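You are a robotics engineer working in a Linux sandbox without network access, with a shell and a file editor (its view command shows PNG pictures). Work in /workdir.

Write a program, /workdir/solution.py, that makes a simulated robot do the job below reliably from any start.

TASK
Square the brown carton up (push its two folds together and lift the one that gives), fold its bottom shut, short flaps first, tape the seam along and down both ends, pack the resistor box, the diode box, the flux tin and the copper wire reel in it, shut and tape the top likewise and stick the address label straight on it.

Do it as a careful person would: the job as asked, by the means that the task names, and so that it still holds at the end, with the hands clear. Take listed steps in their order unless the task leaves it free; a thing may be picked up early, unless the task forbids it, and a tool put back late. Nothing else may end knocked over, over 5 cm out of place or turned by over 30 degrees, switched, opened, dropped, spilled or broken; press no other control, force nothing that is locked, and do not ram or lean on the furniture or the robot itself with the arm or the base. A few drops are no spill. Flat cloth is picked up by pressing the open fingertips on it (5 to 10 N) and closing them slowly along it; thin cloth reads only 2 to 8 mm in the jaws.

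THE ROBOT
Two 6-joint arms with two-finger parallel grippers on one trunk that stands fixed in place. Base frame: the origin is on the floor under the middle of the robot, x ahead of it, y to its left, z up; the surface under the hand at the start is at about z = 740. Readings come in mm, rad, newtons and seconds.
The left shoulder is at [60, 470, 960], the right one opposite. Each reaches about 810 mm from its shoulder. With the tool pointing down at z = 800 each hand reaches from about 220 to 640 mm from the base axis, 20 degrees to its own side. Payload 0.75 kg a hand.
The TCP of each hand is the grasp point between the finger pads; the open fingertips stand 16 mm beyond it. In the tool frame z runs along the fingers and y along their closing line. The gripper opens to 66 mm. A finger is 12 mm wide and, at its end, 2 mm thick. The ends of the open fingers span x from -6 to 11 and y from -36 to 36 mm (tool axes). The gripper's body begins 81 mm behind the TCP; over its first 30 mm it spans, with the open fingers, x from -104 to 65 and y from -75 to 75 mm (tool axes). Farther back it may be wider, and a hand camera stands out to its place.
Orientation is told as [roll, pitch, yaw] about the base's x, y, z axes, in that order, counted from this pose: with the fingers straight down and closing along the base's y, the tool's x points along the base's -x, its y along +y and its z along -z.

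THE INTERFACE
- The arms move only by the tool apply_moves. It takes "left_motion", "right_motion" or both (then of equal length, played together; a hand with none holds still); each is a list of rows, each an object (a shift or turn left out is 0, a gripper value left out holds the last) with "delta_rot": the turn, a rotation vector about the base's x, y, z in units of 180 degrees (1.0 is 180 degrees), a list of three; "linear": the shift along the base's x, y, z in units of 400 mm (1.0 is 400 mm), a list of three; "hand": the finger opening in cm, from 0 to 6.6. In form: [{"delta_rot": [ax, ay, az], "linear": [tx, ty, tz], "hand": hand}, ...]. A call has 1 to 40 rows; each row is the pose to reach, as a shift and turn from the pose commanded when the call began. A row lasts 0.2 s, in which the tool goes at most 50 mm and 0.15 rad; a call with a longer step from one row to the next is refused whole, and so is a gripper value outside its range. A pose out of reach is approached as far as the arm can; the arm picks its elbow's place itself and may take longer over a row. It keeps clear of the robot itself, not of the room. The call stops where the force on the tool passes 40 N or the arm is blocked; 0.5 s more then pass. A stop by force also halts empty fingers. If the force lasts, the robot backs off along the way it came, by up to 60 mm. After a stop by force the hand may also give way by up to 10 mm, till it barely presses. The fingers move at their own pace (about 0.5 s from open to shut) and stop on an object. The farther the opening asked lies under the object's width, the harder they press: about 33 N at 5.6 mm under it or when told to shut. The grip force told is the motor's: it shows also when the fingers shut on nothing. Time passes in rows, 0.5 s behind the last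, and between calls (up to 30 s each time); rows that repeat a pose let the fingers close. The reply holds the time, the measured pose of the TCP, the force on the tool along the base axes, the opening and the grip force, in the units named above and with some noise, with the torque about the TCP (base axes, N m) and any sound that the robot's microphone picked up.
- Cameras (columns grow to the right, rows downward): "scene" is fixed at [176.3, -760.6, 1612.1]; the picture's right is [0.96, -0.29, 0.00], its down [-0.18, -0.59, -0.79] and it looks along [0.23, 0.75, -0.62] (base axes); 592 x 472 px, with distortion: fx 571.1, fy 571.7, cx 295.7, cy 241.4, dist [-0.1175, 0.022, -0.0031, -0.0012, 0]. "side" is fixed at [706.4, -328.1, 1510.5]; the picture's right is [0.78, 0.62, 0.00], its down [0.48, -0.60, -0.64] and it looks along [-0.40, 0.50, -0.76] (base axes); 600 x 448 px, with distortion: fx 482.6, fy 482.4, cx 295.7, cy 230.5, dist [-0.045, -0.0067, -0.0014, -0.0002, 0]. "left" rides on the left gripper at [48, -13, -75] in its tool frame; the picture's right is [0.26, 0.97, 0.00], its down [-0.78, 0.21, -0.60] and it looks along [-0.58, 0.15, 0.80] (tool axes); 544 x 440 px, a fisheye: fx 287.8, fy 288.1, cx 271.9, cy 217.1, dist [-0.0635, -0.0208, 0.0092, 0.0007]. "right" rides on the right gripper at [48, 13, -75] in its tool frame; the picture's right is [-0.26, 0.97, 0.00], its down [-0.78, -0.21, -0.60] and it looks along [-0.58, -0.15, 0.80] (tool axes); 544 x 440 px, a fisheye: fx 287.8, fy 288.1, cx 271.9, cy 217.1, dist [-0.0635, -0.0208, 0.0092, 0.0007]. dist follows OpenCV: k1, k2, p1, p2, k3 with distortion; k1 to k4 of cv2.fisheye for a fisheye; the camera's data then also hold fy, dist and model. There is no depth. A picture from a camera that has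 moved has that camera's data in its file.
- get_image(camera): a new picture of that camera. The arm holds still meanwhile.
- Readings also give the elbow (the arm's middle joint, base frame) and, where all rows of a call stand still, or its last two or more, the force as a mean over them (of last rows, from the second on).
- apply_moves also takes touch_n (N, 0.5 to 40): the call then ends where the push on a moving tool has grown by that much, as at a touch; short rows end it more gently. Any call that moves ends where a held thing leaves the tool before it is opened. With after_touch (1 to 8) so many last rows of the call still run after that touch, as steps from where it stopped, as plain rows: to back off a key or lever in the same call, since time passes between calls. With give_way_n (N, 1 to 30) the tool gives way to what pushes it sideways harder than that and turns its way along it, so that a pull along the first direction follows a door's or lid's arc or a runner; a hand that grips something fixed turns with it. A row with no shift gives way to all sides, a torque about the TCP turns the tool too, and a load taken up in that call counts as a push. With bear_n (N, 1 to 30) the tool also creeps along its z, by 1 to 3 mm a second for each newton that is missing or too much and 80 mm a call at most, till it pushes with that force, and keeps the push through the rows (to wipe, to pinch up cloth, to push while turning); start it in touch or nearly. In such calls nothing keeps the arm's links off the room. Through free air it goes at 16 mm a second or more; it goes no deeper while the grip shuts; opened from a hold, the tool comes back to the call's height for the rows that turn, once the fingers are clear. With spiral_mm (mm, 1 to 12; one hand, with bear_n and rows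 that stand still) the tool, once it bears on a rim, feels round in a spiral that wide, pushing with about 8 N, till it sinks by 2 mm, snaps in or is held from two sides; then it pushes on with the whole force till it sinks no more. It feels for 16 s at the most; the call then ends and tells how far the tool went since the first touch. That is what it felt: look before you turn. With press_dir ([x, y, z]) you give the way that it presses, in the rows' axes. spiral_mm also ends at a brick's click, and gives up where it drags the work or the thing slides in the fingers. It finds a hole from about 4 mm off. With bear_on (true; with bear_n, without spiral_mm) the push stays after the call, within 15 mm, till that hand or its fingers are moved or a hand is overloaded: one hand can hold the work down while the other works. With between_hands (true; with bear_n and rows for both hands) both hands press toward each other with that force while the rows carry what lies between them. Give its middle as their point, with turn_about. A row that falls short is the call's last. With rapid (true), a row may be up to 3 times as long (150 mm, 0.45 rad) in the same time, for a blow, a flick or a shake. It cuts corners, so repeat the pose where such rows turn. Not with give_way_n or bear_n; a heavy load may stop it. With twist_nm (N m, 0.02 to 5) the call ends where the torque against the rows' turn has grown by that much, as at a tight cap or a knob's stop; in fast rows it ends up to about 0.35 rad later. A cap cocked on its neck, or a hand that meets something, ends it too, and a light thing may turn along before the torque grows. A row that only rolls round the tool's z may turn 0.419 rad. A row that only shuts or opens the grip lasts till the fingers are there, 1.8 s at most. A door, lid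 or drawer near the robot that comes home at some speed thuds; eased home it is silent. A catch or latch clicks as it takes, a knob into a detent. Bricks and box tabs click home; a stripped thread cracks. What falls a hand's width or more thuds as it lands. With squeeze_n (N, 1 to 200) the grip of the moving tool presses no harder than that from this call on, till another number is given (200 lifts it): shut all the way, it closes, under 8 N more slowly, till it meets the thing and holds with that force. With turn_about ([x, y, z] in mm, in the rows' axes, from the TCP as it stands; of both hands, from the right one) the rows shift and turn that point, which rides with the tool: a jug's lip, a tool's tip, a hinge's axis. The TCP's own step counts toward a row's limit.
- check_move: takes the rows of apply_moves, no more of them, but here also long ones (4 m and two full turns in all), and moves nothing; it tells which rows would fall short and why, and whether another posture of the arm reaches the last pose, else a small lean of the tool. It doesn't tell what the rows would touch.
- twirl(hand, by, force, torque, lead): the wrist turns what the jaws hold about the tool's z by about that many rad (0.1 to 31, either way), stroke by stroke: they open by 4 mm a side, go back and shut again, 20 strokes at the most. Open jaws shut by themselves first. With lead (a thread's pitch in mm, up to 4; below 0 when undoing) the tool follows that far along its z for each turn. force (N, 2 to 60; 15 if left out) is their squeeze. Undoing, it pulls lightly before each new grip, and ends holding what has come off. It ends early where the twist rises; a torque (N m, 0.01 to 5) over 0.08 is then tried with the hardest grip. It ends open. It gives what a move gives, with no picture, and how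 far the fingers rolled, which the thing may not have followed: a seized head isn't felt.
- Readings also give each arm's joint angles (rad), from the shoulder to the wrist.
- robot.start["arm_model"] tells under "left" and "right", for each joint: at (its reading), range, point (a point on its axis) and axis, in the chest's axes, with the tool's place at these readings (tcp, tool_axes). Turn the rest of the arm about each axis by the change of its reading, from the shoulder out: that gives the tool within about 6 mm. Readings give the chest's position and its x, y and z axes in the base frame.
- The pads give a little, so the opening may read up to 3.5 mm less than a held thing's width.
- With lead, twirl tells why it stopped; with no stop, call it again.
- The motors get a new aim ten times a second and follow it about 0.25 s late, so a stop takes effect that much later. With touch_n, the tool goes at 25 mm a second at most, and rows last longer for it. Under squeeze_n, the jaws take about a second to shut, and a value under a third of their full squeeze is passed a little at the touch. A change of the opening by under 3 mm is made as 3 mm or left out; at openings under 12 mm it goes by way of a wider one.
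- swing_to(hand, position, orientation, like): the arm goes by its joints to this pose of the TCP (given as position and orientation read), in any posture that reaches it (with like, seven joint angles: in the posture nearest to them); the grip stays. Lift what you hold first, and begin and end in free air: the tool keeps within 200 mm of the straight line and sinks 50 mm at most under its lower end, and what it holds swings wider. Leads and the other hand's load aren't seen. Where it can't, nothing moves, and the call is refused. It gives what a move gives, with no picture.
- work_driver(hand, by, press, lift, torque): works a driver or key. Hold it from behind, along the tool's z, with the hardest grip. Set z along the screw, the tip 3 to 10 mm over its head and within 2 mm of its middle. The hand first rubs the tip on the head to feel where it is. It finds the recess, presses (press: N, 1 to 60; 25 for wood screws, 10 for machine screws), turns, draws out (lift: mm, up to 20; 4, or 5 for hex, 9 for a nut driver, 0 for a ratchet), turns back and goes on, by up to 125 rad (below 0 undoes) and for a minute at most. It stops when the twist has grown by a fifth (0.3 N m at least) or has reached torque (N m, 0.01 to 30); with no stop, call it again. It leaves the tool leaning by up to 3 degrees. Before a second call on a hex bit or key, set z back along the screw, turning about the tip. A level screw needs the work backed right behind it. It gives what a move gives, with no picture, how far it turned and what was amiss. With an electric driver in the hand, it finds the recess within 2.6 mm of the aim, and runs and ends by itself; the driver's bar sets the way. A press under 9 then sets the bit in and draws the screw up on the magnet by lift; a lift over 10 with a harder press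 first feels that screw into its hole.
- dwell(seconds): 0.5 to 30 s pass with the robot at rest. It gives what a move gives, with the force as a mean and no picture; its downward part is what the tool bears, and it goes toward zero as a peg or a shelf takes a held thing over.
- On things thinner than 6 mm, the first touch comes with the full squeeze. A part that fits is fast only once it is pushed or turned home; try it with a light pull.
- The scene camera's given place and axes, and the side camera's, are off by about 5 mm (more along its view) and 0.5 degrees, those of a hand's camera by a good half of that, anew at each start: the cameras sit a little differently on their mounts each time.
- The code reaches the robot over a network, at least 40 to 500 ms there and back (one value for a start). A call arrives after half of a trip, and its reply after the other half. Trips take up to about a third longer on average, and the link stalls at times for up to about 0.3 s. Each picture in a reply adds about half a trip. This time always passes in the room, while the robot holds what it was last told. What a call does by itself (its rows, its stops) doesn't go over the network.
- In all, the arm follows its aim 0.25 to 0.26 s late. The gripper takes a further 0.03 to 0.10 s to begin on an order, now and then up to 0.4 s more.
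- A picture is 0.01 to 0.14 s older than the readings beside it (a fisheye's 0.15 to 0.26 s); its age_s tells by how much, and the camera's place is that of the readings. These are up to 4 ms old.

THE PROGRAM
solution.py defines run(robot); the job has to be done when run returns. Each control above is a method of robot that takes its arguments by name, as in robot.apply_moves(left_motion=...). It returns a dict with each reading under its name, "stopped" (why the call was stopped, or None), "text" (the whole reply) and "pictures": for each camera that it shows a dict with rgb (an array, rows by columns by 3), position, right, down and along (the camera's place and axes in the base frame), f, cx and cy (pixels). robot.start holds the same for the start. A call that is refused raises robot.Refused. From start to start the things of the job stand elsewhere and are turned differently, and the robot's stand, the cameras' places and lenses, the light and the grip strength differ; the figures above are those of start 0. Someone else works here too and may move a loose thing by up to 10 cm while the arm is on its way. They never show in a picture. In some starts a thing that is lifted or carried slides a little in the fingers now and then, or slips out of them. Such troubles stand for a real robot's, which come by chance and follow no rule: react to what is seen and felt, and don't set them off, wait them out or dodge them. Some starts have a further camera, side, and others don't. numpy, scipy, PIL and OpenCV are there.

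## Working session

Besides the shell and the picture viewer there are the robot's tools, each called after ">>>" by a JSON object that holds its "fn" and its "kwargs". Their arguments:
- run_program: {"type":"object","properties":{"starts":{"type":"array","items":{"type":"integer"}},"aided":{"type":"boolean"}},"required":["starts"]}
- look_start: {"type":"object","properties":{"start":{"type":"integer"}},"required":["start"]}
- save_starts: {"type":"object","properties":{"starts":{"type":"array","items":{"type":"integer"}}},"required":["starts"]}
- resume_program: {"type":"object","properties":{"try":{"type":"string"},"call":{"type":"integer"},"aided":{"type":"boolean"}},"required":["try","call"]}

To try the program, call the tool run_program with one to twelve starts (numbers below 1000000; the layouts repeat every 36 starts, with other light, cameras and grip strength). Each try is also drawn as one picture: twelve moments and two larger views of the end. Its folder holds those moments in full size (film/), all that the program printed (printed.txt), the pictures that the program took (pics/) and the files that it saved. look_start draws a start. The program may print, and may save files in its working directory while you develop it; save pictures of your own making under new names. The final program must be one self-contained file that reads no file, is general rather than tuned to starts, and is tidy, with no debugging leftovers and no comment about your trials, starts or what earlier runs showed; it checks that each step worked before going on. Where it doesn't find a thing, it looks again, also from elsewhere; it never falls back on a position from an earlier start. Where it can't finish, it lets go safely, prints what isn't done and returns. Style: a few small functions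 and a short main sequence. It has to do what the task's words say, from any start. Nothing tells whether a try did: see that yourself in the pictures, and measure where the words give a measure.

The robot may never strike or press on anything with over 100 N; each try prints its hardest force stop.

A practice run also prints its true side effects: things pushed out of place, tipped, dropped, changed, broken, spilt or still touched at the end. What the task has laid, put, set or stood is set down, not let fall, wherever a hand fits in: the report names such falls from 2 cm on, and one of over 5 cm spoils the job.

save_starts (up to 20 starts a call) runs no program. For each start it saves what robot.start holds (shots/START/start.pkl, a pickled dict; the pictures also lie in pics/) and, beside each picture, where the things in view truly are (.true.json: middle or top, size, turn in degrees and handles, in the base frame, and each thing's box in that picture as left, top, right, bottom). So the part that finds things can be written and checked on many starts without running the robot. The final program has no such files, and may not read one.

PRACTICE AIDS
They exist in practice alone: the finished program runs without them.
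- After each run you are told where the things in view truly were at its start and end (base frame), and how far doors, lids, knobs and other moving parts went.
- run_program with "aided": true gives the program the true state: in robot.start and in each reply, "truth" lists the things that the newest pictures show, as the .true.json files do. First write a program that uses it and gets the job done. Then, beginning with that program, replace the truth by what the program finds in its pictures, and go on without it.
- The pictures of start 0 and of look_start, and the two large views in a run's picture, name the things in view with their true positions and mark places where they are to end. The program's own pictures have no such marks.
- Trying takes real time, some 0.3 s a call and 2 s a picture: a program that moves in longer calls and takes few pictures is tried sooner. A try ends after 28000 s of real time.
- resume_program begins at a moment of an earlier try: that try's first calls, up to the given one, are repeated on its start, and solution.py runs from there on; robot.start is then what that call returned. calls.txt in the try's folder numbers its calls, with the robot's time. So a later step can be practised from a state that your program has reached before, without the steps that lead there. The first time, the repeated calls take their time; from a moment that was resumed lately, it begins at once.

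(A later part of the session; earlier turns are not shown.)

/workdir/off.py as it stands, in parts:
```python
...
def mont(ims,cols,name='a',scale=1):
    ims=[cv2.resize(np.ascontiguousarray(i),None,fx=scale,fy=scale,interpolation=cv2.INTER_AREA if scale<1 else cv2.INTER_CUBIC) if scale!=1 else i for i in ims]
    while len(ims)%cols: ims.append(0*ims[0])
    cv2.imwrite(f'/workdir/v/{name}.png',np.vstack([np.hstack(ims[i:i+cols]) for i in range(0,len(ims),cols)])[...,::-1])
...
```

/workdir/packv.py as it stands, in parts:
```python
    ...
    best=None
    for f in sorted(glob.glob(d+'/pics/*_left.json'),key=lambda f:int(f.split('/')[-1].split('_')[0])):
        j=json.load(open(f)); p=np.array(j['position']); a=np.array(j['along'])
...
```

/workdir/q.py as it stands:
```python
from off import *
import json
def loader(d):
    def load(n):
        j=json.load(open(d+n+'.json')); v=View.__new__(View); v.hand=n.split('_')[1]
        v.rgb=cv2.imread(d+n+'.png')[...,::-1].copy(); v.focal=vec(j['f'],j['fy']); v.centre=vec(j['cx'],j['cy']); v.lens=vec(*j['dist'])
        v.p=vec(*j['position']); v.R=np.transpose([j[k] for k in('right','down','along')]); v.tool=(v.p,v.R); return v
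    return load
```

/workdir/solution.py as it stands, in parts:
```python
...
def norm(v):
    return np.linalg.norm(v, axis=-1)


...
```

View /workdir/v/end.png

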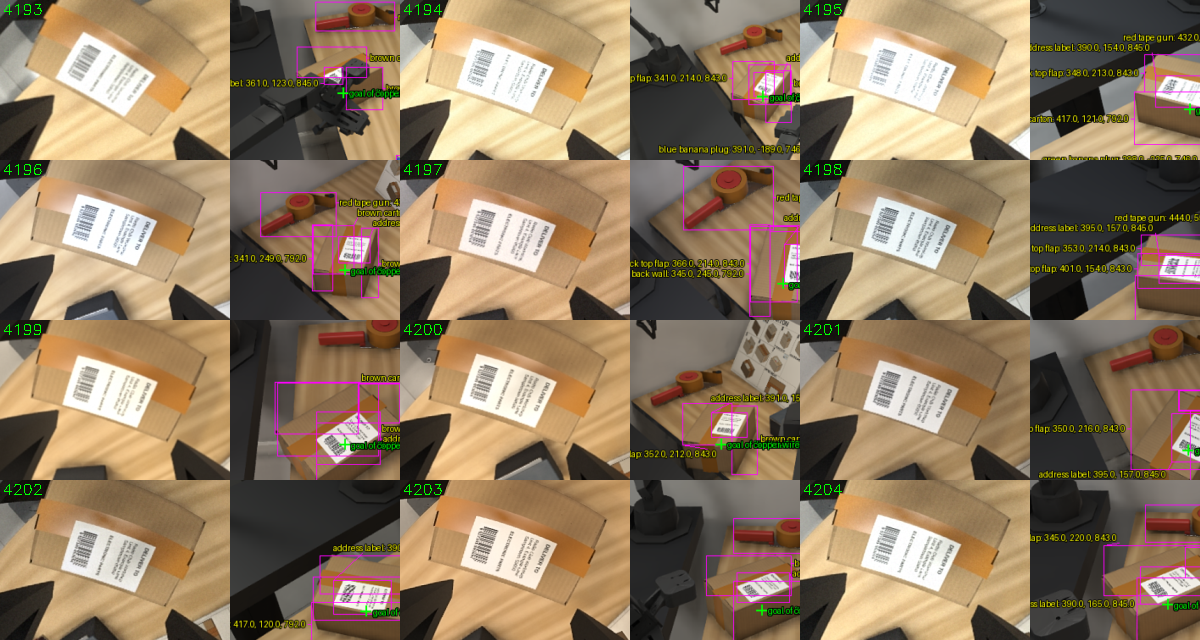

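View /workdir/v/pack.png

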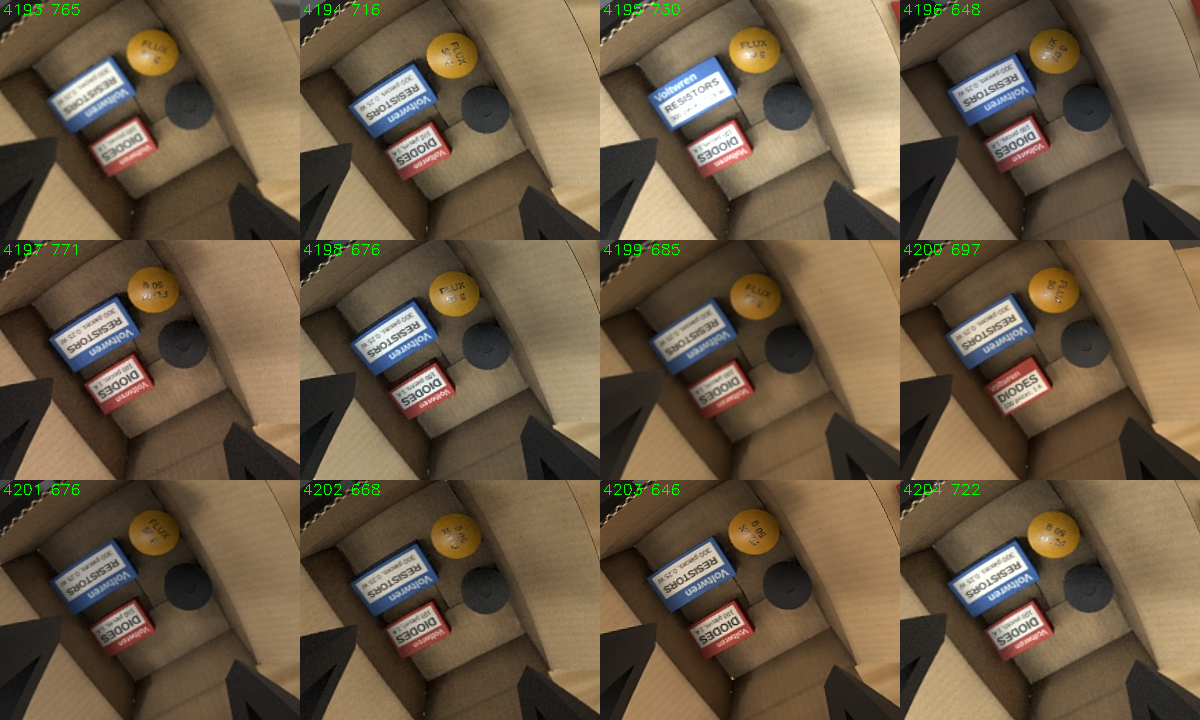

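View /workdir/v/plug.png

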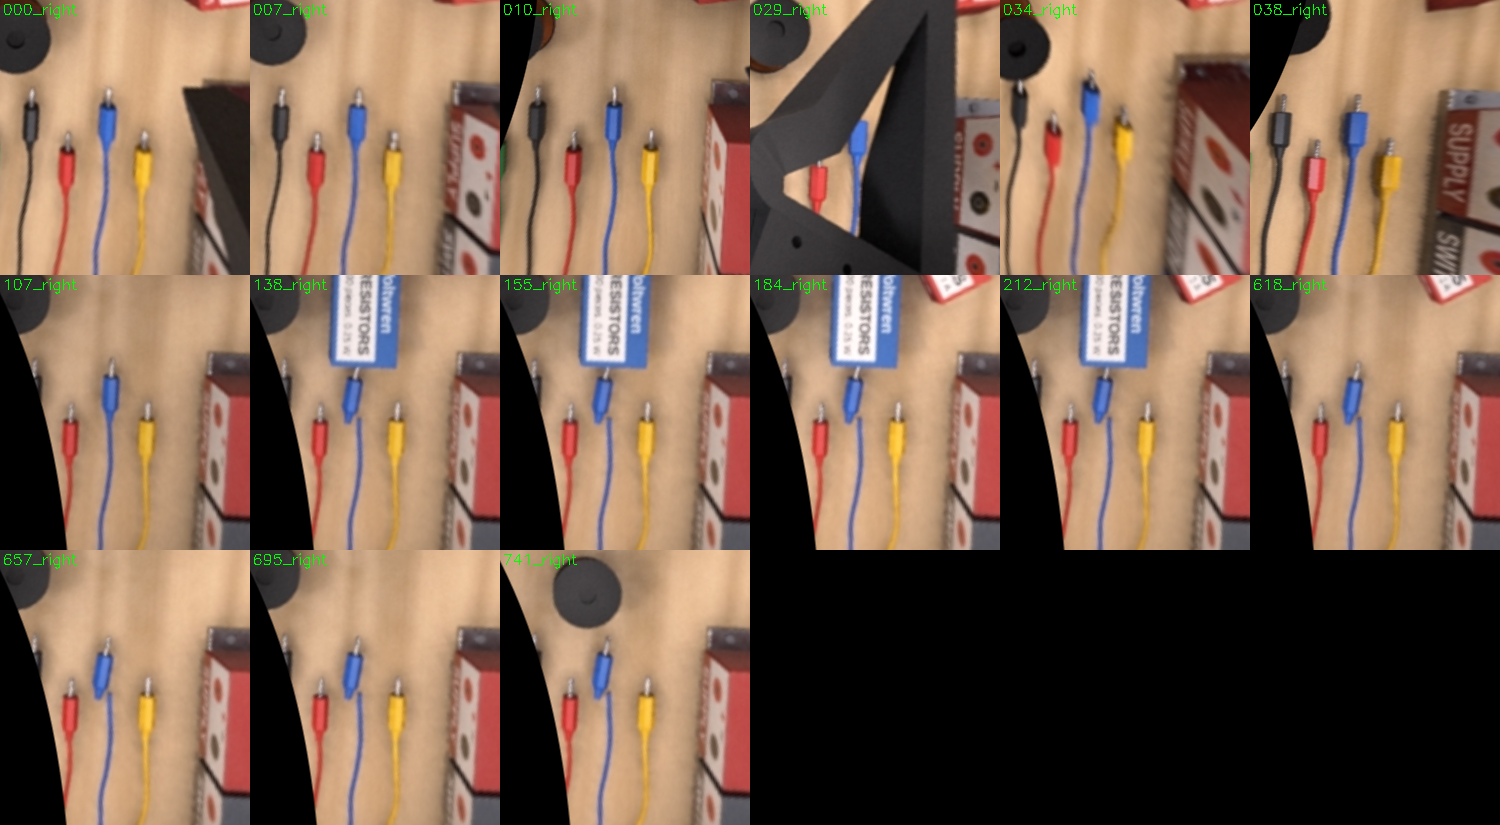

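```bash
cd /workdir && python3 - <<'E'
import cv2, numpy as np, glob, json
from q import *
num=lambda f:int(f.split('/')[-1].split('_')[0])
def pose(f):
    j=json.load(open(f)); return np.array(j['position']),np.array(j['along'])
ims=[]
for d in sorted(glob.glob('runs/158_start*')):
    for h,ref in (('left','616_left'),('right','618_right')):
        p0,a0=pose(f'runs/154_start4173/pics/{ref}.json')
        fs=sorted(glob.glob(d+f'/pics/*_{h}.json'),key=num)
        hit=[f for f in fs if norm(pose(f)[0]-p0)<130 and norm(pose(f)[1]-a0)<.33 and num(f)>250]
        last=num(fs[-1])
        bottom=[f for f in hit if num(f)<last-250][-1:]; top=[f for f in hit if num(f)>last-120][-1:]
        for tag,f in (('bottom',bottom),('top',top)):
            im=np.zeros((170,200,3),np.uint8)
            if f:
                a=cv2.imread(f[0][:-4]+'png')[...,::-1][0:238,130:410]
                im=cv2.resize(a,(200,170),interpolation=cv2.INTER_AREA)
            cv2.putText(im,f"{d[-4:]} {tag} {h[0]}",(2,14),0,.45,(0,255,0),1); ims.append(im)
mont(ims,8)
E
cmp solution.py final_v11.py && echo same; grep -n -i "open(\|pickle\|truth\|start [0-9]\|trial" solution.py
```

```text
same
214:        trial = best.copy()
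215:        trial[1:4] += np.outer(rng.integers(0, 2, 3), rng.normal(0, rng.choice((0.05, 0.15, 0.3)), 6))
216:        price = cost(trial)
218:            best, lowest = trial, price
220:        trial = best - share * joints * (best - straight)
221:        if abs(trial - best).max() > 0.01 and cost(trial) <= max(lowest, 10):
222:            best = trial
931:    def best(trials, level, doubt=0.0):
932:        return max(trials, key=lambda trial: merit(trial, views, level, doubt) - 3 * abs(trial.shape['shear'] - shear)
933:                   - 0.5 * sum(abs(trial.shape[flap] - expected.shape[flap]) for flap in HINGES))
952:def half_open(near, views):
972:            box = max(box, half_open(guess, views), key=lambda box: merit(box, views, doubt=0.48))
1494:def reopen(g, box):
1546:        overfold(g, reopen(g, box))
```

View /workdir/v/a.png

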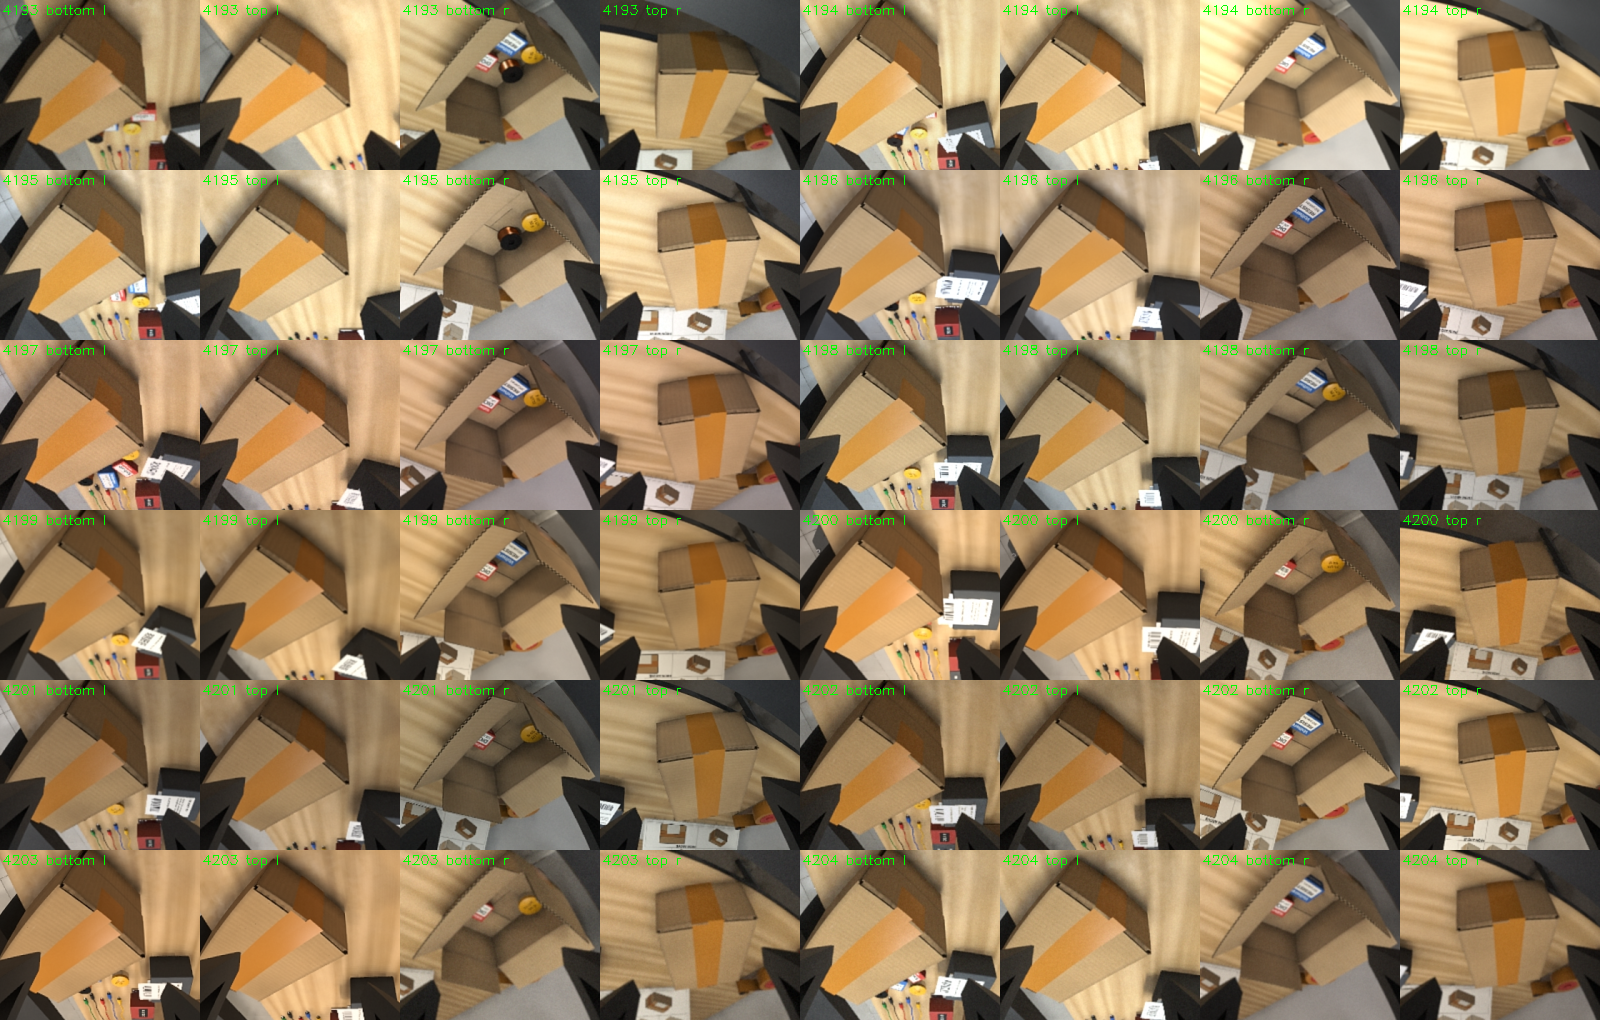

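```bash
cd /workdir && python3 - <<'E'
import cv2, numpy as np, glob, json
from q import *
num=lambda f:int(f.split('/')[-1].split('_')[0])
def pose(f):
    j=json.load(open(f)); return np.array(j['position']),np.array(j['along'])
ims=[]
p0,a0=pose('runs/154_start4173/pics/616_left.json')
for d in sorted(glob.glob('runs/158_start*')):
    fs=sorted(glob.glob(d+'/pics/*_left.json'),key=num); last=num(fs[-1])
    n=[num(f) for f in fs if norm(pose(f)[0]-p0)<130 and norm(pose(f)[1]-a0)<.33 and 250<num(f)<last-250][-1]
    f=[f for f in sorted(glob.glob(d+'/pics/*_right.png'),key=num) if num(f)>n][0]
    im=cv2.imread(f)[...,::-1][0:238,130:410].copy()
    cv2.putText(im,f"{d[-4:]} bottom {num(f)}",(2,14),0,.45,(0,255,0),1); ims.append(im)
mont(ims,6)
E
```

```text
(no output)
```

View /workdir/v/a.png

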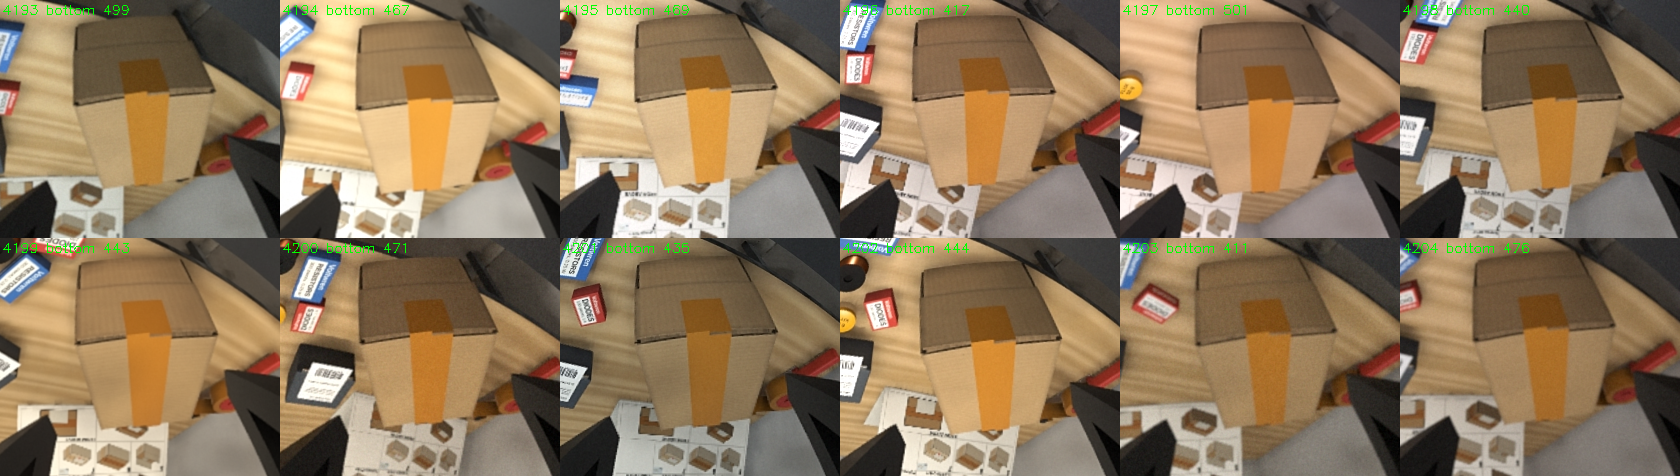

